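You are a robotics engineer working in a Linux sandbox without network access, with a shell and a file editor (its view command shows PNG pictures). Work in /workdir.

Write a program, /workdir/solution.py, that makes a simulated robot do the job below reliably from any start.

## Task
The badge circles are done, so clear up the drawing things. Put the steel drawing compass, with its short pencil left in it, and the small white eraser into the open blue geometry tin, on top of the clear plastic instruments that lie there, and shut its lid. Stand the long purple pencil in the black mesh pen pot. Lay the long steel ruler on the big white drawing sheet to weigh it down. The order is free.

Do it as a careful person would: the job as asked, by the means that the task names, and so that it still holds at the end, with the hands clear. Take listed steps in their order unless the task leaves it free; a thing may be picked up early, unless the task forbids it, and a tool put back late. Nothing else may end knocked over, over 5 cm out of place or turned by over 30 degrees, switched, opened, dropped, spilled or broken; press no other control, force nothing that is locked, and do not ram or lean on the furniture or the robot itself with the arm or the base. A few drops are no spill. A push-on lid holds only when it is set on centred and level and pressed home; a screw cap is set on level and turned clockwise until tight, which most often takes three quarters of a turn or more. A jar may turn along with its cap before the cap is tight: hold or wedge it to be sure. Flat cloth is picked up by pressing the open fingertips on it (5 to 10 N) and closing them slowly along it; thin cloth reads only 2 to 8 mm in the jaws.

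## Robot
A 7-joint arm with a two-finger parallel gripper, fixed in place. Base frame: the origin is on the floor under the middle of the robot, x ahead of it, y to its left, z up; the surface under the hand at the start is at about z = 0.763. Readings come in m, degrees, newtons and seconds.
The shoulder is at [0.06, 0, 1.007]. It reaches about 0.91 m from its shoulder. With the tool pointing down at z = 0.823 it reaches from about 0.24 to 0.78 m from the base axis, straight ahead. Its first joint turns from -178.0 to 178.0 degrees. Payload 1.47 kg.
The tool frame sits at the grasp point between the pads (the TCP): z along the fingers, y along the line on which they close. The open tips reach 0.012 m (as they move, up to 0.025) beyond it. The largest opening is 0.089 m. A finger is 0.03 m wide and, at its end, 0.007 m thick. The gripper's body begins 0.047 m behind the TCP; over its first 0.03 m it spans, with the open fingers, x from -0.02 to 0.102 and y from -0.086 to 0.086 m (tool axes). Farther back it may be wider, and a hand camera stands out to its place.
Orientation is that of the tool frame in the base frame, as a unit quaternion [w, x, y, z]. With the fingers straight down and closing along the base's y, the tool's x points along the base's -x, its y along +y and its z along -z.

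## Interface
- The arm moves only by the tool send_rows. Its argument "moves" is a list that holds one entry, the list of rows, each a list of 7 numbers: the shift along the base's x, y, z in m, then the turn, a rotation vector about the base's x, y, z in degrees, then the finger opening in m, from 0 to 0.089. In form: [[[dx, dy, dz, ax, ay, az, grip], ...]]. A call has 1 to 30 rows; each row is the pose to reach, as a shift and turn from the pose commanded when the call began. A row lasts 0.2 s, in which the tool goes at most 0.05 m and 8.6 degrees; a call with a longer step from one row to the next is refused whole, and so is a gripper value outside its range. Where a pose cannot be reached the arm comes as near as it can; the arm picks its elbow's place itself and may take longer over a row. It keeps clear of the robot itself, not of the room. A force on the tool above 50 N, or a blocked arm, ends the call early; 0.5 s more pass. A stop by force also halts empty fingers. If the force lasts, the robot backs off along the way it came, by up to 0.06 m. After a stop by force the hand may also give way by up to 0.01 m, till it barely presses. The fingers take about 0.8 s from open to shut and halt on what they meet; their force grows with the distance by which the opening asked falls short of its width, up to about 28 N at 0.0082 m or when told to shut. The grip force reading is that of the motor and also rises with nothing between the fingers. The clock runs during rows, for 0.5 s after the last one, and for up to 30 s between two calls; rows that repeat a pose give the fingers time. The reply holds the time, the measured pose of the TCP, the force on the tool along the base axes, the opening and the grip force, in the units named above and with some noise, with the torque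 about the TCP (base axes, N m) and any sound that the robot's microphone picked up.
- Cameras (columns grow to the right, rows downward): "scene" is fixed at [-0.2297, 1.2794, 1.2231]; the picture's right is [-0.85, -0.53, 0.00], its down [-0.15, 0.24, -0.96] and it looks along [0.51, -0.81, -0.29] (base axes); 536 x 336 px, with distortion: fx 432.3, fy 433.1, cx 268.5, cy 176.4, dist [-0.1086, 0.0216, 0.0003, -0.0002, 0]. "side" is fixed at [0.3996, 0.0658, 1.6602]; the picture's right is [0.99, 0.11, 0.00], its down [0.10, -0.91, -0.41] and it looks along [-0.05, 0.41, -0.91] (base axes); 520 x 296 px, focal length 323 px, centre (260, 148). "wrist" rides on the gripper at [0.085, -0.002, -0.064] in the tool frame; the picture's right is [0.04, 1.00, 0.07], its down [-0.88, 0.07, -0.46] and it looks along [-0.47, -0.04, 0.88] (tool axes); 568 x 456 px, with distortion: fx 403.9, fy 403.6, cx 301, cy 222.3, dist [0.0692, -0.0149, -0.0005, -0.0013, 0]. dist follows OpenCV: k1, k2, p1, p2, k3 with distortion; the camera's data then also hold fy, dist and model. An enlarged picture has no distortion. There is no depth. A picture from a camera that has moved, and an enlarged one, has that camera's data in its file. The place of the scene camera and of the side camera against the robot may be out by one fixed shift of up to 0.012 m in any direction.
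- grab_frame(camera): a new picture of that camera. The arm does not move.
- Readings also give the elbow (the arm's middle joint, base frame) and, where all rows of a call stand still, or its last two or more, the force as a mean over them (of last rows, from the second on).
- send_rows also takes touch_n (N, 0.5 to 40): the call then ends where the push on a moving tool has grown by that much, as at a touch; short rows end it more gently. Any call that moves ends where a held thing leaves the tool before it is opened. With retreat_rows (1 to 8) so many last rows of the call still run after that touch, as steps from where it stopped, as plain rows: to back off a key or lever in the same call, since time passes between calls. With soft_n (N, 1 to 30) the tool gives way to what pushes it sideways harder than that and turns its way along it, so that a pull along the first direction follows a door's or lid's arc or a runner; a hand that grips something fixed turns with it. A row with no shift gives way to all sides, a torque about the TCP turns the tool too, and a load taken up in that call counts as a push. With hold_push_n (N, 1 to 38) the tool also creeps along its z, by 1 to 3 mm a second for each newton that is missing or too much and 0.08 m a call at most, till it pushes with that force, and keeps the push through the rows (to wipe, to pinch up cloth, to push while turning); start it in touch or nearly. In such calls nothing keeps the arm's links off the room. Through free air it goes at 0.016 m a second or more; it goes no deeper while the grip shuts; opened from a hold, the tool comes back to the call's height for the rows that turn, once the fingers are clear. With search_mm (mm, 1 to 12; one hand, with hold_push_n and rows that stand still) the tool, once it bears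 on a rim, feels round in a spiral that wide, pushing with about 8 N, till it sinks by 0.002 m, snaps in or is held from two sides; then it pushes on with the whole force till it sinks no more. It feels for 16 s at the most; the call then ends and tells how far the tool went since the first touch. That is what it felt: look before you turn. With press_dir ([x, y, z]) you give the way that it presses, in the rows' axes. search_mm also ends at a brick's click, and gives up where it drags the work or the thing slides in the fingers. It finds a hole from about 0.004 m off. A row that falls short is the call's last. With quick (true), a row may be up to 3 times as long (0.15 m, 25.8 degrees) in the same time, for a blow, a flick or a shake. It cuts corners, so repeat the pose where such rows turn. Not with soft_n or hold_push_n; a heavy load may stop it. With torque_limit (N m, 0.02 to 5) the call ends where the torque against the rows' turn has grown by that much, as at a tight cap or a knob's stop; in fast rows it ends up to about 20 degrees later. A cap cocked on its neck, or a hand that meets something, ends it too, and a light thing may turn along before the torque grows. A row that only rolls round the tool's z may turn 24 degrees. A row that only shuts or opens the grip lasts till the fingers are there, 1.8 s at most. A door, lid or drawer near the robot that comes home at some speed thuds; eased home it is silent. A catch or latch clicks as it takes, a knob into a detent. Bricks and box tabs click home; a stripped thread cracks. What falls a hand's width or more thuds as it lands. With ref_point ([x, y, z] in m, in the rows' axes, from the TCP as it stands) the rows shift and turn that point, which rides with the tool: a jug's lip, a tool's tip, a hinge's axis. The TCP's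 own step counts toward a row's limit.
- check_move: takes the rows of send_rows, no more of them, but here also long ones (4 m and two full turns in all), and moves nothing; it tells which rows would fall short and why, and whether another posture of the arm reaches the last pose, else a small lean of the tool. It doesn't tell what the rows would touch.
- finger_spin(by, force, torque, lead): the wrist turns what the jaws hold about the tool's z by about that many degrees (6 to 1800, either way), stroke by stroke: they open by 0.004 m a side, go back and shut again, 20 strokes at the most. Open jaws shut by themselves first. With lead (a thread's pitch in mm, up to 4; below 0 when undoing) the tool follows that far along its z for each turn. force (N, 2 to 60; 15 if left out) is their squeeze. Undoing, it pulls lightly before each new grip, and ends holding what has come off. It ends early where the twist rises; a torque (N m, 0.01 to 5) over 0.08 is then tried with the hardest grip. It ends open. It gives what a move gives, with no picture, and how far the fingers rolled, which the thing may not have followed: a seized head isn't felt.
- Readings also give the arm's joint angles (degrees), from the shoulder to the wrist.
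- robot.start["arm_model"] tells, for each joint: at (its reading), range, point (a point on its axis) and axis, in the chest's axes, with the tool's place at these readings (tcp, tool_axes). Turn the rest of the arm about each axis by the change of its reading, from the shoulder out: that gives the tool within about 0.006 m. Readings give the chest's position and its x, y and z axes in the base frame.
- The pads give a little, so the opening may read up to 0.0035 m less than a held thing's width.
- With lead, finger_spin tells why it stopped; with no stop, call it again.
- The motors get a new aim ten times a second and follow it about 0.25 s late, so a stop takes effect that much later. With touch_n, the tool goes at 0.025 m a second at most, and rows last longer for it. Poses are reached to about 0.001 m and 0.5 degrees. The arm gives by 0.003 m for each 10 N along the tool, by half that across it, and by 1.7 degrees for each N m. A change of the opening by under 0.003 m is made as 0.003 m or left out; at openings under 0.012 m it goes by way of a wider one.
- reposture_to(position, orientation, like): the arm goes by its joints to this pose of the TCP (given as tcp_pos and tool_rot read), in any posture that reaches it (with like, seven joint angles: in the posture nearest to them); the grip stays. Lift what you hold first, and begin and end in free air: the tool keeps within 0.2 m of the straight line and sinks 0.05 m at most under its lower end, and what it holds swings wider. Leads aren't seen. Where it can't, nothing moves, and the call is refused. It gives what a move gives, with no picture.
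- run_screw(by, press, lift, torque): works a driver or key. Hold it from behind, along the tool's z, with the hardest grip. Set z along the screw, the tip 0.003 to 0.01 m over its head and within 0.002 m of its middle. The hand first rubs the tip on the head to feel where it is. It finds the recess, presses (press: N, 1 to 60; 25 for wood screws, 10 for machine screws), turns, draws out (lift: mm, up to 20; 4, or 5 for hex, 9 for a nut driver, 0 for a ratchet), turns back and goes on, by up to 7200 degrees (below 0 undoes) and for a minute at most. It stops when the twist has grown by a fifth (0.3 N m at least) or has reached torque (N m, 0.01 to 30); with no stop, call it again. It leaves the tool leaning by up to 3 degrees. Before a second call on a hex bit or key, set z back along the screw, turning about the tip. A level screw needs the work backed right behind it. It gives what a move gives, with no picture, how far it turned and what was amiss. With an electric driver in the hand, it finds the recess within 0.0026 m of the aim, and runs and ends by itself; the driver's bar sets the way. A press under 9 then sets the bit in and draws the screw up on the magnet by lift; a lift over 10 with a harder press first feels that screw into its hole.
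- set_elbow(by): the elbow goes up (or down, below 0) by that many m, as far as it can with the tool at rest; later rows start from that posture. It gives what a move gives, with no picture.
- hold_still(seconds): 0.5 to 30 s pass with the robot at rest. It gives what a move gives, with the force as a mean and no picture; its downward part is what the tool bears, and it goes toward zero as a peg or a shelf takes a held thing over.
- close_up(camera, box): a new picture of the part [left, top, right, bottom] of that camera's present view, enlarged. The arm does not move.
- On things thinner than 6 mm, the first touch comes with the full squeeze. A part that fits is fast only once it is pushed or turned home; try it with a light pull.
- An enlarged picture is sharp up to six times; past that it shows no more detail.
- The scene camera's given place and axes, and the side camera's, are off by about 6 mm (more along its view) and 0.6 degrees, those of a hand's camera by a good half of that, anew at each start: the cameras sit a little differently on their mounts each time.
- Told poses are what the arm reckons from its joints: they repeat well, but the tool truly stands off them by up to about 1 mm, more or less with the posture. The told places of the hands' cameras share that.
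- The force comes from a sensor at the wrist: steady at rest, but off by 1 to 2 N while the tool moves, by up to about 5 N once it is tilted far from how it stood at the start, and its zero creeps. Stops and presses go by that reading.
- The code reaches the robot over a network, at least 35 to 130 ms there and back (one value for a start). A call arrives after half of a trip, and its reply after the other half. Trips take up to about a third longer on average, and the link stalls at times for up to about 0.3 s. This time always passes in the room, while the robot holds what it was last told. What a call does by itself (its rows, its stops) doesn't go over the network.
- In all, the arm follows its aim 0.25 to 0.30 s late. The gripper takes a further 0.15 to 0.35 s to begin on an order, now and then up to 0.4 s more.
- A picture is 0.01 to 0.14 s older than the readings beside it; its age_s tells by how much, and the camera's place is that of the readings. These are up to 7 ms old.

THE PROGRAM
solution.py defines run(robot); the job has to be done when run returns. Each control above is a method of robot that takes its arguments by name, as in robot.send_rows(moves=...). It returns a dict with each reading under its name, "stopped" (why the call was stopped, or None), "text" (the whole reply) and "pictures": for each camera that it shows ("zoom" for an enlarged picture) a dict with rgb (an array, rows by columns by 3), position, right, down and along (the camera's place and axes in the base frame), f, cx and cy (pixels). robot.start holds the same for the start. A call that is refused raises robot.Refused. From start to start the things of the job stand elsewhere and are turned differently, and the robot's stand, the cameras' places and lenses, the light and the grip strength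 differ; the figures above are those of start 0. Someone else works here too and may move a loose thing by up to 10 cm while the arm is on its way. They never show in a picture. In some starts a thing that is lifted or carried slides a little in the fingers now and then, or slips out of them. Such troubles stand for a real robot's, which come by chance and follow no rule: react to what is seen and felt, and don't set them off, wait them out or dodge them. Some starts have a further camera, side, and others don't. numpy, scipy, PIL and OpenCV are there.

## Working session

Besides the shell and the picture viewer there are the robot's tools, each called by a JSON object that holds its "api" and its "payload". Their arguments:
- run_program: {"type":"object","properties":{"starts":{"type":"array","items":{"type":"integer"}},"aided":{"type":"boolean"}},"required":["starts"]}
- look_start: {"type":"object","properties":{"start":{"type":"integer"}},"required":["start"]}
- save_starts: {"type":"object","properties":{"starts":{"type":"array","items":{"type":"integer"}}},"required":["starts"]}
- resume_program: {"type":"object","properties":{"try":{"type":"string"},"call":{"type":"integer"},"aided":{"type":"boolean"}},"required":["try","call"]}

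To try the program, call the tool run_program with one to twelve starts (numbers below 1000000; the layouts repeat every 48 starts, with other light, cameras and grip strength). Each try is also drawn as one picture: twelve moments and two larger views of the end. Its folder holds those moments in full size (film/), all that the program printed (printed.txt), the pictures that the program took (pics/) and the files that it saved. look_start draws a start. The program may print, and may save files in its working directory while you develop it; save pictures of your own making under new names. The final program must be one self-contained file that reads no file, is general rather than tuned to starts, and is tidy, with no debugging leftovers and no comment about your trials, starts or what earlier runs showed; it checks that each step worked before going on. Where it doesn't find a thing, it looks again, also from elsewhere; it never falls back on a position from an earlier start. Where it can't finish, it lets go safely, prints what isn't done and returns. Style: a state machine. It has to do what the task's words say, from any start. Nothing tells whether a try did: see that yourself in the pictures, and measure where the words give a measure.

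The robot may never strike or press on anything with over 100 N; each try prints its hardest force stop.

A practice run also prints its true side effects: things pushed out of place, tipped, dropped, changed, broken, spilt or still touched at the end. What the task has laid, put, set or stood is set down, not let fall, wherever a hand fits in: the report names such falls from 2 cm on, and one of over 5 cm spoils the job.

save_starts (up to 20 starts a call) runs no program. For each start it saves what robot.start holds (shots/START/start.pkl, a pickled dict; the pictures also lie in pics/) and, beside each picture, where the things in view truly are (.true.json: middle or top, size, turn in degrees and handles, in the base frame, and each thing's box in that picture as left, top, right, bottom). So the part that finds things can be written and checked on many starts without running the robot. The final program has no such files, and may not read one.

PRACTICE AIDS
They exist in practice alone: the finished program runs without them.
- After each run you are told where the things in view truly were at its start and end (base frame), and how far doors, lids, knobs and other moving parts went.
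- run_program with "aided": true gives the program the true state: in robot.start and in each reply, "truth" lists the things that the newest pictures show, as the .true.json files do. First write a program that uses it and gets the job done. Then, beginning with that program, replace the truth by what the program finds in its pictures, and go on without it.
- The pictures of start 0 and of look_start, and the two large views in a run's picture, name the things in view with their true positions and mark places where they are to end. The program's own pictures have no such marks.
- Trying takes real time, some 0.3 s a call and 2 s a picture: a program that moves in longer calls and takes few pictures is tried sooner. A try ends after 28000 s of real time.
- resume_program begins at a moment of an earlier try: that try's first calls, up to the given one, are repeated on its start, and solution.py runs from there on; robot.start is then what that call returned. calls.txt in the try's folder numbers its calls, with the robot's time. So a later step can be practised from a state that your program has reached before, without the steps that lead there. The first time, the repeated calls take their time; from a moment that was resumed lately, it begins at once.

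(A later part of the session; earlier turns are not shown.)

{"api": "run_program", "payload": {"starts": [156,157,158,159,160,161,162,163,164,165,166,167], "aided": true}}

```text
start 156: the program ran to its end; ended at 700 s after 391 calls; force stops 0; side effects: none; picture: runs/035_start156/film.png
truly, at the start (base frame, m): drawing compass middle [0.571, 0.381, 0.769], turned -56.0 degrees; geometry tin inside top [0.512, 0.133, 0.766], turned 141.0 degrees; eraser middle [0.694, 0.259, 0.77], turned 177.0 degrees; geometry tin lid middle [0.481, 0.094, 0.834], turned to 93.8 degrees (shut 0.0, open 115.0); long pencil middle [0.346, 0.352, 0.767], turned 46.0 degrees; pen pot top [0.178, 0.385, 0.768], turned -67.0 degrees; steel ruler middle [0.398, 0.088, 0.764], turned -58.0 degrees; drawing sheet middle [0.415, 0.582, 0.764], its own corners [[0.238, 0.622, 0.764], [0.436, 0.401, 0.764], [0.592, 0.541, 0.764], [0.394, 0.762, 0.764]], 100% lying open; set square middle [0.471, 0.166, 0.766], turned 141.0 degrees; geometry tin middle [0.512, 0.133, 0.775], turned 141.0 degrees; protractor middle [0.542, 0.108, 0.766], turned 143.0 degrees; pen pot middle [0.178, 0.385, 0.813], turned -67.0 degrees; compass head middle [0.531, 0.383, 0.769], turned to 11.8 degrees (shut 0.0, open 48.0)
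truly, at the end (base frame, m): geometry tin inside top [0.509, 0.131, 0.766], turned 140.0 degrees; eraser middle [0.558, 0.091, 0.773], turned -130.0 degrees; geometry tin lid middle [0.511, 0.133, 0.786], turned to -0.0 degrees (shut 0.0, open 115.0); long pencil middle [0.169, 0.393, 0.835], turned -39.0 degrees; pen pot top [0.178, 0.385, 0.768], turned -67.0 degrees; steel ruler middle [0.428, 0.583, 0.764], turned -75.0 degrees; drawing sheet middle [0.416, 0.581, 0.764], its own corners [[0.238, 0.621, 0.764], [0.437, 0.401, 0.768], [0.593, 0.541, 0.764], [0.394, 0.762, 0.764]], 100% lying open; pen pot middle [0.178, 0.385, 0.813], turned -67.0 degrees; left table drawer middle [0.288, 0.451, 0.669], slid to 0.0 (shut 0.0, open 0.3)
truly, parts that move: geometry tin lid turns from 0 (shut) to 115 (open) degrees: 93.8 at the start, -0 to 110.9 on the way, -0 at the end; compass head turns from 0 (shut) to 48 (open) degrees: 11.8 at the start, 11.8 to 11.8 on the way, 11.8 at the end; left table drawer slides from 0 (shut) to 300 (open) mm: 0 at the start, 0 to 0 on the way, 0 at the end; compass needle leg turns from 6 (shut) to 90 (open) degrees: 23.6 at the start, 23.6 to 23.6 on the way, 23.6 at the end; compass clamp nut turns from 0 (shut) to 180 (open) degrees: 0 at the start, 0 to 0 on the way, 0 at the end; right table drawer slides from 0 (shut) to 300 (open) mm: 0 at the start, 0 to 0 on the way, 0 at the end
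[172 lay_ruler] ruler: the arm was stopped: the held thing left the tool

start 157: the program ran to its end; ended at 496 s after 300 calls; force stops 0; side effects: none; picture: runs/035_start157/film.png
truly, at the start (base frame, m): drawing compass middle [0.492, 0.516, 0.771], turned -58.0 degrees; geometry tin inside top [0.471, 0.265, 0.768], turned 138.0 degrees; eraser middle [0.637, 0.299, 0.772], turned 143.0 degrees; geometry tin lid middle [0.43, 0.22, 0.834], turned to 107.3 degrees (shut 0.0, open 115.0); long pencil middle [0.331, 0.381, 0.77], turned -166.0 degrees; pen pot top [0.066, 0.625, 0.77], turned 162.0 degrees; steel ruler middle [0.24, 0.31, 0.766], turned -43.0 degrees; drawing sheet middle [0.324, 0.685, 0.766], its own corners [[0.143, 0.706, 0.766], [0.364, 0.507, 0.766], [0.505, 0.664, 0.766], [0.284, 0.862, 0.766]], 100% lying open; set square middle [0.432, 0.301, 0.769], turned 138.0 degrees; geometry tin middle [0.471, 0.265, 0.777], turned 138.0 degrees; protractor middle [0.5, 0.239, 0.769], turned 140.0 degrees; short pencil middle [0.509, 0.511, 0.772], turned 17.0 degrees; compass head middle [0.452, 0.519, 0.772], turned to 11.8 degrees (shut 0.0, open 48.0); compass clamp nut middle [0.527, 0.508, 0.772], turned to 0.0 degrees (shut 0.0, open 180.0); compass needle leg middle [0.487, 0.537, 0.77], turned to 23.6 degrees (shut 6.0, open 90.0); large paper disc middle [0.742, 0.246, 0.766], its own corners [[0.702, 0.242, 0.766], [0.745, 0.206, 0.766], [0.781, 0.249, 0.766], [0.739, 0.286, 0.766]], 100% lying open
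truly, at the end (base frame, m): drawing compass middle [0.456, 0.277, 0.775], turned -115.0 degrees; geometry tin inside top [0.472, 0.265, 0.768], turned 138.0 degrees; eraser middle [0.52, 0.225, 0.775], turned -132.0 degrees; geometry tin lid middle [0.474, 0.268, 0.789], turned to -0.0 degrees (shut 0.0, open 115.0); long pencil middle [0.052, 0.629, 0.84], turned 158.0 degrees; pen pot top [0.066, 0.625, 0.77], turned 162.0 degrees; steel ruler middle [0.319, 0.68, 0.767], turned -66.0 degrees; drawing sheet middle [0.304, 0.676, 0.766], its own corners [[0.122, 0.686, 0.766], [0.355, 0.501, 0.766], [0.485, 0.666, 0.766], [0.253, 0.85, 0.766]], 100% lying open; pen pot middle [0.066, 0.625, 0.815], turned 162.0 degrees; paper offcut middle [0.078, 0.831, 0.766], its own corners [[0.039, 0.83, 0.766], [0.111, 0.81, 0.766], [0.118, 0.833, 0.766], [0.045, 0.853, 0.766]], 100% lying open
truly, parts that move: geometry tin lid turns from 0 (shut) to 115 (open) degrees: 107.3 at the start, -0 to 107.3 on the way, -0 at the end; compass head turns from 0 (shut) to 48 (open) degrees: 11.8 at the start, 11.8 to 11.8 on the way, 11.8 at the end; compass clamp nut turns from 0 (shut) to 180 (open) degrees: 0 at the start, 0 to 0 on the way, 0 at the end; compass needle leg turns from 6 (shut) to 90 (open) degrees: 23.6 at the start, 23.6 to 23.6 on the way, 23.6 at the end
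[92 shut_lid] lid: the tin is no longer where it was
[171 lay_ruler] ruler: the arm was stopped: the held thing left the tool

start 158: the program ran to its end; ended at 607 s after 382 calls; force stops 0; side effects: none; picture: runs/035_start158/film.png
truly, at the start (base frame, m): drawing compass middle [0.615, 0.406, 0.764], turned -69.0 degrees; geometry tin inside top [0.51, 0.211, 0.76], turned 130.0 degrees; eraser middle [0.747, 0.234, 0.764], turned 129.0 degrees; geometry tin lid middle [0.462, 0.171, 0.825], turned to 109.6 degrees (shut 0.0, open 115.0); long pencil middle [0.395, 0.317, 0.762], turned -122.0 degrees; pen pot top [0.216, 0.594, 0.762], turned 166.0 degrees; steel ruler middle [0.319, 0.243, 0.759], turned -51.0 degrees; drawing sheet middle [0.477, 0.594, 0.758], its own corners [[0.302, 0.643, 0.758], [0.489, 0.412, 0.758], [0.652, 0.544, 0.758], [0.466, 0.775, 0.758]], 100% lying open; protractor middle [0.535, 0.181, 0.761], turned 132.0 degrees; geometry tin middle [0.51, 0.211, 0.769], turned 130.0 degrees; set square middle [0.477, 0.251, 0.761], turned 130.0 degrees
truly, at the end (base frame, m): drawing compass middle [0.498, 0.224, 0.767], turned -123.0 degrees; geometry tin inside top [0.511, 0.211, 0.76], turned 129.0 degrees; eraser middle [0.553, 0.164, 0.768], turned 40.0 degrees; geometry tin lid middle [0.514, 0.213, 0.781], turned to -0.0 degrees (shut 0.0, open 115.0); long pencil middle [0.206, 0.604, 0.832], turned 145.0 degrees; pen pot top [0.216, 0.594, 0.762], turned 166.0 degrees; steel ruler middle [0.489, 0.595, 0.759], turned -77.0 degrees; drawing sheet middle [0.472, 0.593, 0.758], its own corners [[0.296, 0.637, 0.758], [0.489, 0.412, 0.758], [0.649, 0.549, 0.758], [0.455, 0.774, 0.758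]], 100% lying open; pen pot middle [0.216, 0.594, 0.807], turned 166.0 degrees; paper offcut middle [0.258, 0.777, 0.758], its own corners [[0.219, 0.782, 0.758], [0.287, 0.751, 0.758], [0.297, 0.773, 0.758], [0.229, 0.804, 0.758]], 100% lying open; left table drawer middle [0.344, 0.47, 0.663], slid to 0.0 (shut 0.0, open 0.3); paper offcut middle [0.34, 0.827, 0.758], its own corners [[0.33, 0.859, 0.758], [0.32, 0.802, 0.758], [0.351, 0.796, 0.758], [0.361, 0.853, 0.758]], 100% lying open
truly, parts that move: geometry tin lid turns from 0 (shut) to 115 (open) degrees: 109.6 at the start, -0 to 109.6 on the way, -0 at the end; compass head turns from 0 (shut) to 48 (open) degrees: 11.8 at the start, 11.8 to 11.8 on the way, 11.8 at the end; compass needle leg turns from 6 (shut) to 90 (open) degrees: 23.6 at the start, 23.6 to 23.6 on the way, 23.6 at the end; compass clamp nut turns from 0 (shut) to 180 (open) degrees: 0 at the start, 0 to 0 on the way, 0 at the end; left table drawer slides from 0 (shut) to 300 (open) mm: 0 at the start, 0 to 0 on the way, 0 at the end
[174 lay_ruler] ruler: the arm was stopped: the held thing left the tool

start 159: the program ran to its end; ended at 2322 s after 1543 calls; force stops 0; side effects: pencil on the floor; white sheet was pushed out of place; picture: runs/035_start159/film.png
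truly, at the start (base frame, m): drawing compass middle [0.584, 0.468, 0.762], turned -30.0 degrees; geometry tin inside top [0.521, 0.263, 0.758], turned 158.0 degrees; eraser middle [0.758, 0.292, 0.762], turned -82.0 degrees; geometry tin lid middle [0.499, 0.207, 0.824], turned to 105.9 degrees (shut 0.0, open 115.0); long pencil middle [0.343, 0.447, 0.76], turned 68.0 degrees; pen pot top [0.086, 0.549, 0.76], turned -4.0 degrees; steel ruler middle [0.252, 0.348, 0.757], turned -59.0 degrees; drawing sheet middle [0.435, 0.657, 0.757], its own corners [[0.258, 0.698, 0.757], [0.457, 0.477, 0.757], [0.613, 0.617, 0.757], [0.414, 0.838, 0.757]], 100% lying open; geometry tin middle [0.521, 0.263, 0.767], turned 158.0 degrees; protractor middle [0.558, 0.248, 0.759], turned 160.0 degrees; set square middle [0.472, 0.283, 0.759], turned 158.0 degrees
truly, at the end (base frame, m): 
truly, parts that move: geometry tin lid turns from 0 (shut) to 115 (open) degrees: 105.9 at the start, -0 to 110.6 on the way, -0 at the end; right table drawer slides from 0 (shut) to 300 (open) mm: 0 at the start, 0 to 0 on the way, 0 at the end; compass head turns from 0 (shut) to 48 (open) degrees: 11.8 at the start, 11.8 to 11.8 on the way, 11.8 at the end; compass needle leg turns from 6 (shut) to 90 (open) degrees: 23.6 at the start, 23.6 to 23.6 on the way, 23.6 at the end; compass clamp nut turns from 0 (shut) to 180 (open) degrees: 0 at the start, 0 to 0 on the way, 0 at the end; left table drawer slides from 0 (shut) to 300 (open) mm: 0 at the start, 0 to 0 on the way, 0 at the end; glue stick knob turns from 0 (shut) to 180 (open) degrees: -0 at the start, -0 to -0 on the way, -0 at the end
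[166 lay_ruler] ruler: the arm was stopped: the held thing left the tool
[389 pick_pencil] pencil: the pencil is not to be seen
[466 pick_pencil] pencil: the pencil is not to be seen
[543 pick_pencil] pencil: the pencil is not to be seen
[620 pick_pencil] pencil: the pencil is not to be seen
[697 pick_pencil] pencil: the pencil is not to be seen
[774 pick_pencil] pencil: the pencil is not to be seen
[850 pick_pencil] pencil: the pencil is not to be seen
[927 pick_pencil] pencil: the pencil is not to be seen
[1003 pick_pencil] pencil: the pencil is not to be seen
[1080 pick_pencil] pencil: the pencil is not to be seen
[1157 pick_pencil] pencil: the pencil is not to be seen
[1234 pick_pencil] pencil: the pencil is not to be seen
[1311 pick_pencil] pencil: the pencil is not to be seen
[1388 pick_pencil] pencil: the pencil is not to be seen
[1464 pick_pencil] pencil: the pencil is not to be seen
[1541 pick_pencil] pencil: the pencil is not to be seen
[1543 withdraw] Not done: the long pencil is not in the pen pot.

start 160: the program ran to its end; ended at 530 s after 301 calls; force stops 0; side effects: none; picture: runs/035_start160/film.png
truly, at the start (base frame, m): drawing compass middle [0.536, 0.493, 0.761], turned -37.0 degrees; geometry tin inside top [0.489, 0.261, 0.757], turned -168.0 degrees; eraser middle [0.703, 0.378, 0.761], turned -178.0 degrees; geometry tin lid middle [0.5, 0.21, 0.825], turned to 96.8 degrees (shut 0.0, open 115.0); long pencil middle [0.334, 0.414, 0.759], turned -45.0 degrees; pen pot top [0.098, 0.571, 0.759], turned -42.0 degrees; steel ruler middle [0.102, 0.384, 0.756], turned -42.0 degrees; drawing sheet middle [0.351, 0.657, 0.756], its own corners [[0.17, 0.672, 0.756], [0.398, 0.481, 0.756], [0.533, 0.642,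 0.756], [0.305, 0.833, 0.756]], 100% lying open; pen pot middle [0.098, 0.571, 0.804], turned -42.0 degrees
truly, at the end (base frame, m): drawing compass middle [0.474, 0.256, 0.764], turned -61.0 degrees; geometry tin inside top [0.49, 0.261, 0.757], turned -168.0 degrees; eraser middle [0.552, 0.276, 0.765], turned -77.0 degrees; geometry tin lid middle [0.489, 0.264, 0.778], turned to -0.0 degrees (shut 0.0, open 115.0); long pencil middle [0.076, 0.581, 0.836], turned 158.0 degrees; pen pot top [0.098, 0.571, 0.759], turned -42.0 degrees; steel ruler middle [0.366, 0.66, 0.756], turned -66.0 degrees; drawing sheet middle [0.352, 0.657, 0.756], its own corners [[0.17, 0.671, 0.756], [0.399, 0.482, 0.756], [0.533, 0.644, 0.756], [0.304, 0.833, 0.756]], 100% lying open; pen pot middle [0.098, 0.571, 0.804], turned -42.0 degrees; left table drawer middle [0.245, 0.51, 0.661], slid to 0.0 (shut 0.0, open 0.3); paper offcut middle [0.101, 0.795, 0.756], its own corners [[0.061, 0.792, 0.756], [0.134, 0.775, 0.756], [0.14, 0.798, 0.756], [0.067, 0.815, 0.756]], 100% lying open
truly, parts that move: geometry tin lid turns from 0 (shut) to 115 (open) degrees: 96.8 at the start, -0 to 110.1 on the way, -0 at the end; right table drawer slides from 0 (shut) to 300 (open) mm: 0 at the start, 0 to 0 on the way, 0 at the end; compass head turns from 0 (shut) to 48 (open) degrees: 11.8 at the start, 11.8 to 11.8 on the way, 11.8 at the end; compass needle leg turns from 6 (shut) to 90 (open) degrees: 23.6 at the start, 23.6 to 23.6 on the way, 23.6 at the end; compass clamp nut turns from 0 (shut) to 180 (open) degrees: 0 at the start, 0 to 0 on the way, 0 at the end; left table drawer slides from 0 (shut) to 300 (open) mm: 0 at the start, 0 to 0 on the way, 0 at the end; glue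 stick knob turns from 0 (shut) to 180 (open) degrees: -0 at the start, -0 to -0 on the way, -0 at the end
[177 lay_ruler] ruler: the arm was stopped: the held thing left the tool

start 161: the program ran to its end; ended at 631 s after 370 calls; force stops 0; side effects: none; picture: runs/035_start161/film.png
truly, at the start (base frame, m): drawing compass middle [0.585, 0.501, 0.767], turned -39.0 degrees; geometry tin inside top [0.538, 0.161, 0.763], turned 89.0 degrees; eraser middle [0.754, 0.395, 0.767], turned -83.0 degrees; geometry tin lid middle [0.486, 0.162, 0.831], turned to 95.9 degrees (shut 0.0, open 115.0); long pencil middle [0.371, 0.448, 0.765], turned 47.0 degrees; pen pot top [0.253, 0.542, 0.765], turned 35.0 degrees; steel ruler middle [0.265, 0.357, 0.762], turned 141.0 degrees; drawing sheet middle [0.411, 0.685, 0.762], its own corners [[0.231, 0.709, 0.762], [0.448, 0.507, 0.762], [0.591, 0.66, 0.762], [0.373, 0.863, 0.762]], 100% lying open; pen pot middle [0.253, 0.542, 0.81], turned 35.0 degrees; compass head middle [0.546, 0.491, 0.767], turned to 11.8 degrees (shut 0.0, open 48.0); set square middle [0.539, 0.214, 0.764], turned 89.0 degrees; compass needle leg middle [0.573, 0.52, 0.765], turned to 23.6 degrees (shut 6.0, open 90.0); short pencil middle [0.603, 0.503, 0.767], turned 36.0 degrees; geometry tin middle [0.538, 0.161, 0.772], turned 89.0 degrees; compass clamp nut middle [0.621, 0.506, 0.767], turned to 0.0 degrees (shut 0.0, open 180.0); protractor middle [0.537, 0.122, 0.764], turned 91.0 degrees
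truly, at the end (base frame, m): geometry tin inside top [0.538, 0.156, 0.763], turned 90.0 degrees; eraser middle [0.54, 0.22, 0.77], turned -1.0 degrees; geometry tin lid middle [0.541, 0.156, 0.784], turned to -0.0 degrees (shut 0.0, open 115.0); long pencil middle [0.243, 0.549, 0.833], turned -39.0 degrees; pen pot top [0.253, 0.542, 0.765], turned 35.0 degrees; steel ruler middle [0.412, 0.693, 0.762], turned 163.0 degrees; drawing sheet middle [0.413, 0.694, 0.762], its own corners [[0.236, 0.736, 0.762], [0.433, 0.514, 0.762], [0.59, 0.653, 0.762], [0.393, 0.875, 0.762]], 100% lying open; pen pot middle [0.253, 0.542, 0.81], turned 35.0 degrees; left table drawer middle [0.297, 0.543, 0.667], slid to 0.0 (shut 0.0, open 0.3)
truly, parts that move: geometry tin lid turns from 0 (shut) to 115 (open) degrees: 95.9 at the start, -0 to 110.8 on the way, -0 at the end; compass head turns from 0 (shut) to 48 (open) degrees: 11.8 at the start, 11.8 to 11.8 on the way, 11.8 at the end; compass needle leg turns from 6 (shut) to 90 (open) degrees: 23.6 at the start, 23.6 to 23.6 on the way, 23.6 at the end; compass clamp nut turns from 0 (shut) to 180 (open) degrees: 0 at the start, 0 to 0 on the way, 0 at the end; left table drawer slides from 0 (shut) to 300 (open) mm: 0 at the start, 0 to 0 on the way, 0 at the end; right table drawer slides from 0 (shut) to 300 (open) mm: 0 at the start, 0 to 0 on the way, 0 at the end; glue stick knob turns from 0 (shut) to 180 (open) degrees: -0 at the start, -0 to -0 on the way, -0 at the end
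[175 lay_ruler] ruler: the arm was stopped: the held thing left the tool

start 162: the program ran to its end; ended at 1126 s after 743 calls; force stops 0; side effects: none; picture: runs/035_start162/film.png
truly, at the start (base frame, m): drawing compass middle [0.628, 0.428, 0.767], turned -64.0 degrees; geometry tin inside top [0.582, 0.252, 0.764], turned 93.0 degrees; eraser middle [0.809, 0.265, 0.768], turned -22.0 degrees; geometry tin lid middle [0.527, 0.249, 0.831], turned to 100.0 degrees (shut 0.0, open 115.0); long pencil middle [0.464, 0.375, 0.765], turned 41.0 degrees; pen pot top [0.283, 0.523, 0.766], turned 130.0 degrees; steel ruler middle [0.433, 0.173, 0.762], turned 122.0 degrees; drawing sheet middle [0.487, 0.641, 0.762], its own corners [[0.312, 0.692, 0.762], [0.496, 0.459, 0.762], [0.661, 0.589, 0.762], [0.477, 0.822, 0.762]], 100% lying open; protractor middle [0.584, 0.213, 0.764], turned 95.0 degrees; geometry tin middle [0.582, 0.252, 0.773], turned 93.0 degrees
truly, at the end (base frame, m): drawing compass middle [0.592, 0.238, 0.77], turned 20.0 degrees; geometry tin inside top [0.583, 0.253, 0.764], turned 93.0 degrees; eraser middle [0.58, 0.317, 0.771], turned 4.0 degrees; geometry tin lid middle [0.586, 0.253, 0.784], turned to -0.0 degrees (shut 0.0, open 115.0); long pencil middle [0.276, 0.534, 0.833], turned -42.0 degrees; pen pot top [0.283, 0.523, 0.766], turned 130.0 degrees; steel ruler middle [0.487, 0.478, 0.762], turned 137.0 degrees; drawing sheet middle [0.487, 0.641, 0.762], its own corners [[0.312, 0.692, 0.762], [0.496, 0.459, 0.762], [0.661, 0.589, 0.762], [0.477, 0.822, 0.762]], 100% lying open; pen pot middle [0.283, 0.523, 0.811], turned 130.0 degrees
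truly, parts that move: geometry tin lid turns from 0 (shut) to 115 (open) degrees: 100 at the start, -0 to 110.8 on the way, -0 at the end; compass head turns from 0 (shut) to 48 (open) degrees: 11.8 at the start, 11.8 to 11.8 on the way, 11.8 at the end; compass needle leg turns from 6 (shut) to 90 (open) degrees: 23.6 at the start, 23.6 to 23.6 on the way, 23.6 at the end; compass clamp nut turns from 0 (shut) to 180 (open) degrees: 0 at the start, 0 to 0 on the way, 0 at the end; silver safety pin point turns from 0 (shut) to 28 (open) degrees: 0 at the start, 0 to 0 on the way, 0 at the end
[174 lay_ruler] ruler: the arm was stopped: the held thing left the tool
[212 slide_ruler] ruler: the ruler is no longer where it was
[251 slide_ruler] ruler: the arm was stopped in row 5: the force on the tool changed by as much as was asked; the commanded pose now lies on the row
[289 slide_ruler] ruler: the ruler is no longer where it was
[327 slide_ruler] ruler: the ruler is no longer where it was
[366 slide_ruler] ruler: the arm was stopped in row 5: the force on the tool changed by as much as was asked; the commanded pose now lies on the row
[404 slide_ruler] ruler: the ruler is no longer where it was
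[442 slide_ruler] ruler: the ruler is no longer where it was
[481 slide_ruler] ruler: the arm was stopped in row 5: the force on the tool changed by as much as was asked; the commanded pose now lies on the row
[519 slide_ruler] ruler: the ruler is no longer where it was
[557 slide_ruler] ruler: the ruler is no longer where it was
[596 slide_ruler] ruler: the arm was stopped in row 5: the force on the tool changed by as much as was asked; the commanded pose now lies on the row
[634 slide_ruler] ruler: the ruler is no longer where it was
[672 slide_ruler] ruler: the ruler is no longer where it was
[711 slide_ruler] ruler: the arm was stopped in row 5: the force on the tool changed by as much as was asked; the commanded pose now lies on the row
[743 withdraw] Not done: the ruler is not on the drawing sheet.

start 163: the program ran to its end; ended at 602 s after 349 calls; force stops 0; side effects: none; picture: runs/035_start163/film.png
truly, at the start (base frame, m): drawing compass middle [0.567, 0.472, 0.756], turned -46.0 degrees; geometry tin inside top [0.526, 0.259, 0.753], turned 139.0 degrees; eraser middle [0.767, 0.332, 0.757], turned 115.0 degrees; geometry tin lid middle [0.494, 0.223, 0.821], turned to 91.6 degrees (shut 0.0, open 115.0); long pencil middle [0.358, 0.42, 0.755], turned -58.0 degrees; pen pot top [0.257, 0.528, 0.755], turned 29.0 degrees; steel ruler middle [0.208, 0.43, 0.751], turned 145.0 degrees; drawing sheet middle [0.42, 0.673, 0.751], its own corners [[0.242, 0.712, 0.751], [0.443, 0.493, 0.751], [0.597, 0.635, 0.751], [0.397, 0.854, 0.751]], 100% lying open; protractor middle [0.555, 0.234, 0.754], turned 141.0 degrees; geometry tin middle [0.526, 0.259, 0.762], turned 139.0 degrees; set square middle [0.485, 0.294, 0.754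], turned 139.0 degrees
truly, at the end (base frame, m): drawing compass middle [0.514, 0.272, 0.76], turned -112.0 degrees; geometry tin inside top [0.527, 0.261, 0.753], turned 139.0 degrees; eraser middle [0.578, 0.222, 0.76], turned 50.0 degrees; geometry tin lid middle [0.529, 0.263, 0.774], turned to -0.0 degrees (shut 0.0, open 115.0); long pencil middle [0.239, 0.544, 0.832], turned 140.0 degrees; pen pot top [0.257, 0.528, 0.755], turned 29.0 degrees; steel ruler middle [0.418, 0.687, 0.752], turned 158.0 degrees; drawing sheet middle [0.414, 0.672, 0.751], its own corners [[0.236, 0.71, 0.751], [0.437, 0.492, 0.751], [0.592, 0.634, 0.751], [0.39, 0.852, 0.751]], 100% lying open; pen pot middle [0.257, 0.528, 0.8], turned 29.0 degrees; left table drawer middle [0.295, 0.541, 0.656], slid to 0.0 (shut 0.0, open 0.3); compass head middle [0.493, 0.306, 0.76], turned to 11.8 degrees (shut 0.0, open 48.0); set square middle [0.488, 0.295, 0.754], turned 139.0 degrees; compass needle leg middle [0.528, 0.288, 0.758], turned to 23.6 degrees (shut 6.0, open 90.0); short pencil middle [0.52, 0.255, 0.76], turned -37.0 degrees; geometry tin middle [0.527, 0.261, 0.762], turned 139.0 degrees
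truly, parts that move: geometry tin lid turns from 0 (shut) to 115 (open) degrees: 91.6 at the start, -0 to 109.3 on the way, -0 at the end; right table drawer slides from 0 (shut) to 300 (open) mm: 0 at the start, 0 to 0 on the way, 0 at the end; compass head turns from 0 (shut) to 48 (open) degrees: 11.8 at the start, 11.8 to 11.8 on the way, 11.8 at the end; compass needle leg turns from 6 (shut) to 90 (open) degrees: 23.6 at the start, 23.6 to 23.6 on the way, 23.6 at the end; compass clamp nut turns from 0 (shut) to 180 (open) degrees: 0 at the start, 0 to 0 on the way, 0 at the end; stapler arm turns from 0 (shut) to 6 (open) degrees: -0 at the start, -0 to -0 on the way, -0 at the end; left table drawer slides from 0 (shut) to 300 (open) mm: 0 at the start, 0 to 0 on the way, 0 at the end
[174 lay_ruler] ruler: the arm was stopped: the held thing left the tool

start 164: the program ran to its end; ended at 813 s after 467 calls; force stops 0; side effects: none; picture: runs/035_start164/film.png
truly, at the start (base frame, m): drawing compass middle [0.58, 0.4, 0.767], turned -62.0 degrees; geometry tin inside top [0.531, 0.182, 0.763], turned 137.0 degrees; eraser middle [0.777, 0.293, 0.767], turned 173.0 degrees; geometry tin lid middle [0.49, 0.139, 0.829], turned to 106.0 degrees (shut 0.0, open 115.0); long pencil middle [0.422, 0.338, 0.765], turned 26.0 degrees; pen pot top [0.226, 0.397, 0.765], turned -42.0 degrees; steel ruler middle [0.415, 0.151, 0.762], turned 143.0 degrees; drawing sheet middle [0.435, 0.609, 0.761], its own corners [[0.259, 0.653, 0.761], [0.453, 0.428, 0.761], [0.612, 0.565, 0.761], [0.418, 0.79, 0.761]], 100% lying open; pen pot middle [0.226, 0.397, 0.81], turned -42.0 degrees
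truly, at the end (base frame, m): drawing compass middle [0.511, 0.19, 0.77], turned -119.0 degrees; geometry tin inside top [0.525, 0.179, 0.763], turned 133.0 degrees; eraser middle [0.567, 0.134, 0.771], turned -138.0 degrees; geometry tin lid middle [0.527, 0.182, 0.784], turned to -0.0 degrees (shut 0.0, open 115.0); long pencil middle [0.218, 0.405, 0.832], turned -42.0 degrees; pen pot top [0.226, 0.397, 0.765], turned -42.0 degrees; steel ruler middle [0.446, 0.61, 0.762], turned 104.0 degrees; drawing sheet middle [0.436, 0.608, 0.761], its own corners [[0.259, 0.652, 0.761], [0.453, 0.427, 0.761], [0.612, 0.564, 0.761], [0.419, 0.789, 0.761]], 100% lying open; pen pot middle [0.226, 0.397, 0.81], turned -42.0 degrees; compass head middle [0.495, 0.226, 0.77], turned to 11.8 degrees (shut 0.0, open 48.0); set square middle [0.489, 0.218, 0.764], turned 133.0 degrees; short pencil middle [0.515, 0.172, 0.77], turned -44.0 degrees; compass needle leg middle [0.527, 0.204, 0.768], turned to 23.6 degrees (shut 6.0, open 90.0)
truly, parts that move: geometry tin lid turns from 0 (shut) to 115 (open) degrees: 106 at the start, -0 to 110.7 on the way, -0 at the end; compass head turns from 0 (shut) to 48 (open) degrees: 11.8 at the start, 11.8 to 11.8 on the way, 11.8 at the end; compass needle leg turns from 6 (shut) to 90 (open) degrees: 23.6 at the start, 23.6 to 23.6 on the way, 23.6 at the end; compass clamp nut turns from 0 (shut) to 180 (open) degrees: 0 at the start, 0 to 0 on the way, 0 at the end; glue stick knob turns from 0 (shut) to 180 (open) degrees: -0 at the start, -0 to -0 on the way, -0 at the end; stapler arm turns from 0 (shut) to 6 (open) degrees: -0 at the start, -0 to -0 on the way, -0 at the end
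[176 lay_ruler] ruler: the arm was stopped: the held thing left the tool
[292 pick_ruler] ruler: the fingers missed it

start 165: the program ran to its end; ended at 660 s after 405 calls; force stops 0; side effects: none; picture: runs/035_start165/film.png
truly, at the start (base frame, m): drawing compass middle [0.53, 0.429, 0.767], turned -63.0 degrees; geometry tin inside top [0.492, 0.199, 0.764], turned 154.0 degrees; eraser middle [0.634, 0.322, 0.768], turned 176.0 degrees; geometry tin lid middle [0.472, 0.158, 0.832], turned to 89.4 degrees (shut 0.0, open 115.0); long pencil middle [0.335, 0.329, 0.765], turned -102.0 degrees; pen pot top [0.063, 0.554, 0.766], turned 85.0 degrees; steel ruler middle [0.233, 0.254, 0.762], turned -47.0 degrees; drawing sheet middle [0.367, 0.61, 0.762], its own corners [[0.189, 0.646, 0.762], [0.393, 0.43, 0.762], [0.545, 0.575, 0.762], [0.341, 0.79, 0.762]], 100% lying open; pen pot middle [0.063, 0.554, 0.811], turned 85.0 degrees; left table drawer middle [0.244, 0.476, 0.667], slid to 0.0 (shut 0.0, open 0.3)
truly, at the end (base frame, m): drawing compass middle [0.475, 0.206, 0.771], turned -98.0 degrees; geometry tin inside top [0.493, 0.2, 0.764], turned 154.0 degrees; eraser middle [0.551, 0.174, 0.771], turned -116.0 degrees; geometry tin lid middle [0.494, 0.202, 0.785], turned to -0.0 degrees (shut 0.0, open 115.0); long pencil middle [0.05, 0.559, 0.836], turned 160.0 degrees; pen pot top [0.063, 0.554, 0.766], turned 85.0 degrees; steel ruler middle [0.387, 0.618, 0.763], turned -78.0 degrees; drawing sheet middle [0.371, 0.617, 0.763], its own corners [[0.196, 0.664, 0.762], [0.385, 0.436, 0.763], [0.547, 0.57, 0.762], [0.357, 0.798, 0.762]], 100% lying open; pen pot middle [0.063, 0.554, 0.811], turned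 85.0 degrees; paper offcut middle [0.134, 0.776, 0.762], its own corners [[0.094, 0.778, 0.762], [0.165, 0.752, 0.762], [0.173, 0.774, 0.762], [0.103, 0.8, 0.762]], 100% lying open
truly, parts that move: geometry tin lid turns from 0 (shut) to 115 (open) degrees: 89.4 at the start, -0 to 110 on the way, -0 at the end; left table drawer slides from 0 (shut) to 300 (open) mm: 0 at the start, 0 to 0 on the way, 0 at the end; compass head turns from 0 (shut) to 48 (open) degrees: 11.8 at the start, 11.8 to 11.8 on the way, 11.8 at the end; compass needle leg turns from 6 (shut) to 90 (open) degrees: 23.6 at the start, 23.6 to 23.6 on the way, 23.6 at the end; compass clamp nut turns from 0 (shut) to 180 (open) degrees: 0 at the start, 0 to 0 on the way, 0 at the end; glue stick knob turns from 0 (shut) to 180 (open) degrees: -0 at the start, -0 to -0 on the way, -0 at the end
[184 lay_ruler] ruler: the arm was stopped: the held thing left the tool

start 166: the program ran to its end; ended at 385 s after 206 calls; force stops 0; side effects: steel ruler was let fall 5 cm into its place; picture: runs/035_start166/film.png
truly, at the start (base frame, m): drawing compass middle [0.519, 0.507, 0.768], turned -58.0 degrees; geometry tin inside top [0.55, 0.222, 0.764], turned 126.0 degrees; eraser middle [0.729, 0.37, 0.768], turned 46.0 degrees; geometry tin lid middle [0.506, 0.19, 0.832], turned to 100.0 degrees (shut 0.0, open 115.0); long pencil middle [0.337, 0.398, 0.766], turned -98.0 degrees; pen pot top [0.029, 0.539, 0.766], turned 47.0 degrees; steel ruler middle [0.268, 0.311, 0.763], turned -38.0 degrees; drawing sheet middle [0.356, 0.691, 0.763], its own corners [[0.175, 0.709, 0.763], [0.399, 0.514, 0.763], [0.537, 0.673, 0.763], [0.312, 0.867, 0.763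]], 100% lying open; pen pot middle [0.029, 0.539, 0.811], turned 47.0 degrees; left table drawer middle [0.246, 0.545, 0.668], slid to 0.0 (shut 0.0, open 0.3); compass head middle [0.479, 0.51, 0.768], turned to 11.8 degrees (shut 0.0, open 48.0); set square middle [0.519, 0.265, 0.765], turned 126.0 degrees; geometry tin middle [0.55, 0.222, 0.773], turned 126.0 degrees
truly, at the end (base frame, m): drawing compass middle [0.538, 0.237, 0.771], turned -126.0 degrees; geometry tin inside top [0.55, 0.223, 0.764], turned 126.0 degrees; eraser middle [0.59, 0.173, 0.772], turned 36.0 degrees; geometry tin lid middle [0.553, 0.224, 0.785], turned to -0.0 degrees (shut 0.0, open 115.0); long pencil middle [0.014, 0.541, 0.836], turned 163.0 degrees; pen pot top [0.029, 0.539, 0.766], turned 47.0 degrees; steel ruler middle [0.35, 0.574, 0.763], turned -79.0 degrees; drawing sheet middle [0.358, 0.691, 0.763], its own corners [[0.177, 0.709, 0.763], [0.401, 0.515, 0.763], [0.539, 0.673, 0.763], [0.314, 0.868, 0.763]], 100% lying open; pen pot middle [0.029, 0.539, 0.811], turned 47.0 degrees; paper offcut middle [0.107, 0.833, 0.763], its own corners [[0.068, 0.83, 0.763], [0.141, 0.812, 0.763], [0.147, 0.835, 0.763], [0.074, 0.854, 0.763]], 100% lying open
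truly, parts that move: geometry tin lid turns from 0 (shut) to 115 (open) degrees: 100 at the start, -0 to 110.2 on the way, -0 at the end; left table drawer slides from 0 (shut) to 300 (open) mm: 0 at the start, 0 to 0 on the way, 0 at the end; compass head turns from 0 (shut) to 48 (open) degrees: 11.8 at the start, 11.8 to 11.8 on the way, 11.8 at the end; compass needle leg turns from 6 (shut) to 90 (open) degrees: 23.6 at the start, 23.6 to 23.6 on the way, 23.6 at the end; compass clamp nut turns from 0 (shut) to 180 (open) degrees: 0 at the start, 0 to 0 on the way, 0 at the end; stapler arm turns from 0 (shut) to 6 (open) degrees: -0 at the start, -0 to -0 on the way, -0 at the end
[167 lay_ruler] ruler: the arm was stopped: the held thing left the tool

start 167: the program ran to its end; ended at 2416 s after 1474 calls; force stops 0; side effects: ruler was dropped, not set down; steel ruler was let fall 10 cm into its place; picture: runs/035_start167/film.png
truly, at the start (base frame, m): drawing compass middle [0.656, 0.408, 0.766], turned -68.0 degrees; geometry tin inside top [0.532, 0.207, 0.762], turned 107.0 degrees; eraser middle [0.764, 0.188, 0.767], turned 71.0 degrees; geometry tin lid middle [0.484, 0.192, 0.83], turned to 94.6 degrees (shut 0.0, open 115.0); long pencil middle [0.428, 0.32, 0.764], turned -111.0 degrees; pen pot top [0.351, 0.479, 0.765], turned -37.0 degrees; steel ruler middle [0.333, 0.263, 0.761], turned -55.0 degrees; drawing sheet middle [0.527, 0.596, 0.761], its own corners [[0.353, 0.648, 0.761], [0.536, 0.414, 0.761], [0.701, 0.543, 0.761], [0.518, 0.777, 0.761]], 100% lying open; pen pot middle [0.351, 0.479, 0.81], turned -37.0 degrees
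truly, at the end (base frame, m): drawing compass middle [0.547, 0.193, 0.769], turned 35.0 degrees; geometry tin inside top [0.533, 0.207, 0.762], turned 107.0 degrees; eraser middle [0.515, 0.269, 0.77], turned 17.0 degrees; geometry tin lid middle [0.536, 0.208, 0.783], turned to -0.0 degrees (shut 0.0, open 115.0); long pencil middle [0.438, 0.314, 0.764], turned -110.0 degrees; pen pot top [0.351, 0.479, 0.765], turned -37.0 degrees; steel ruler middle [0.45, 0.401, 0.766], turned -96.0 degrees; drawing sheet middle [0.527, 0.596, 0.761], its own corners [[0.353, 0.648, 0.761], [0.536, 0.414, 0.761], [0.701, 0.543, 0.761], [0.519, 0.777, 0.761]], 100% lying open; paper offcut middle [0.311, 0.783, 0.761], its own corners [[0.272, 0.788, 0.761], [0.339, 0.756, 0.761], [0.35, 0.777, 0.761], [0.282, 0.81, 0.761]], 100% lying open; pen pot middle [0.351, 0.479, 0.81], turned -37.0 degrees; paper offcut middle [0.394, 0.832, 0.761], its own corners [[0.384, 0.863, 0.761], [0.373, 0.806, 0.761], [0.404, 0.8, 0.761], [0.414, 0.857, 0.761]], 100% lying open
truly, parts that move: geometry tin lid turns from 0 (shut) to 115 (open) degrees: 94.6 at the start, -0 to 110.4 on the way, -0 at the end; left table drawer slides from 0 (shut) to 300 (open) mm: 0 at the start, 0 to 0 on the way, 0 at the end; compass head turns from 0 (shut) to 48 (open) degrees: 11.8 at the start, 11.8 to 11.8 on the way, 11.8 at the end; compass needle leg turns from 6 (shut) to 90 (open) degrees: 23.6 at the start, 23.6 to 23.6 on the way, 23.6 at the end; compass clamp nut turns from 0 (shut) to 180 (open) degrees: 0 at the start, 0 to 0 on the way, 0 at the end; right table drawer slides from 0 (shut) to 300 (open) mm: 0 at the start, 0 to 0 on the way, 0 at the end; silver safety pin point turns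 from 0 (shut) to 28 (open) degrees: 0 at the start, 0 to 0 on the way, 0 at the end
[173 lay_ruler] ruler: the arm was stopped: the held thing left the tool
[258 pick_pencil] pencil: the pencil is not to be seen
[339 pick_pencil] pencil: the pencil is not to be seen
[420 pick_pencil] pencil: the pencil is not to be seen
[502 pick_pencil] pencil: the pencil is not to be seen
[581 pick_pencil] pencil: the pencil is not to be seen
[659 pick_pencil] pencil: the pencil is not to be seen
[741 pick_pencil] pencil: the pencil is not to be seen
[822 pick_pencil] pencil: the pencil is not to be seen
[904 pick_pencil] pencil: the pencil is not to be seen
[983 pick_pencil] pencil: the pencil is not to be seen
[1062 pick_pencil] pencil: the pencil is not to be seen
[1145 pick_pencil] pencil: the pencil is not to be seen
[1228 pick_pencil] pencil: the pencil is not to be seen
[1309 pick_pencil] pencil: the pencil is not to be seen
[1389 pick_pencil] pencil: the pencil is not to be seen
[1472 pick_pencil] pencil: the pencil is not to be seen
[1474 withdraw] Not done: the long pencil is not in the pen pot.
```

```bash
cd /workdir && wc -l src/*.py && cat build.sh && ls runs | tail -20
```

```text
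  163 src/a_base.py
  404 src/b_vision.py
  124 src/c_arm.py
  330 src/d_desk.py
  432 src/e_job.py
 1453 total
#!/bin/bash
# ./build.sh [dev ["'chore', ..."]]
cd /workdir
cat src/[a-e]_*.py > solution.py
if [ "$1" = dev ]; then echo "SKIP=[$2]; FAULTS=[$3]" >> solution.py; cat dev/debug.py >> solution.py; fi
python3 -c "import solution"
031_start151
031_start152
031_start153
031_start154
031_start155
032_start144
033_start144
034_start144
035_start156
035_start157
035_start158
035_start159
035_start160
035_start161
035_start162
035_start163
035_start164
035_start165
035_start166
035_start167
```

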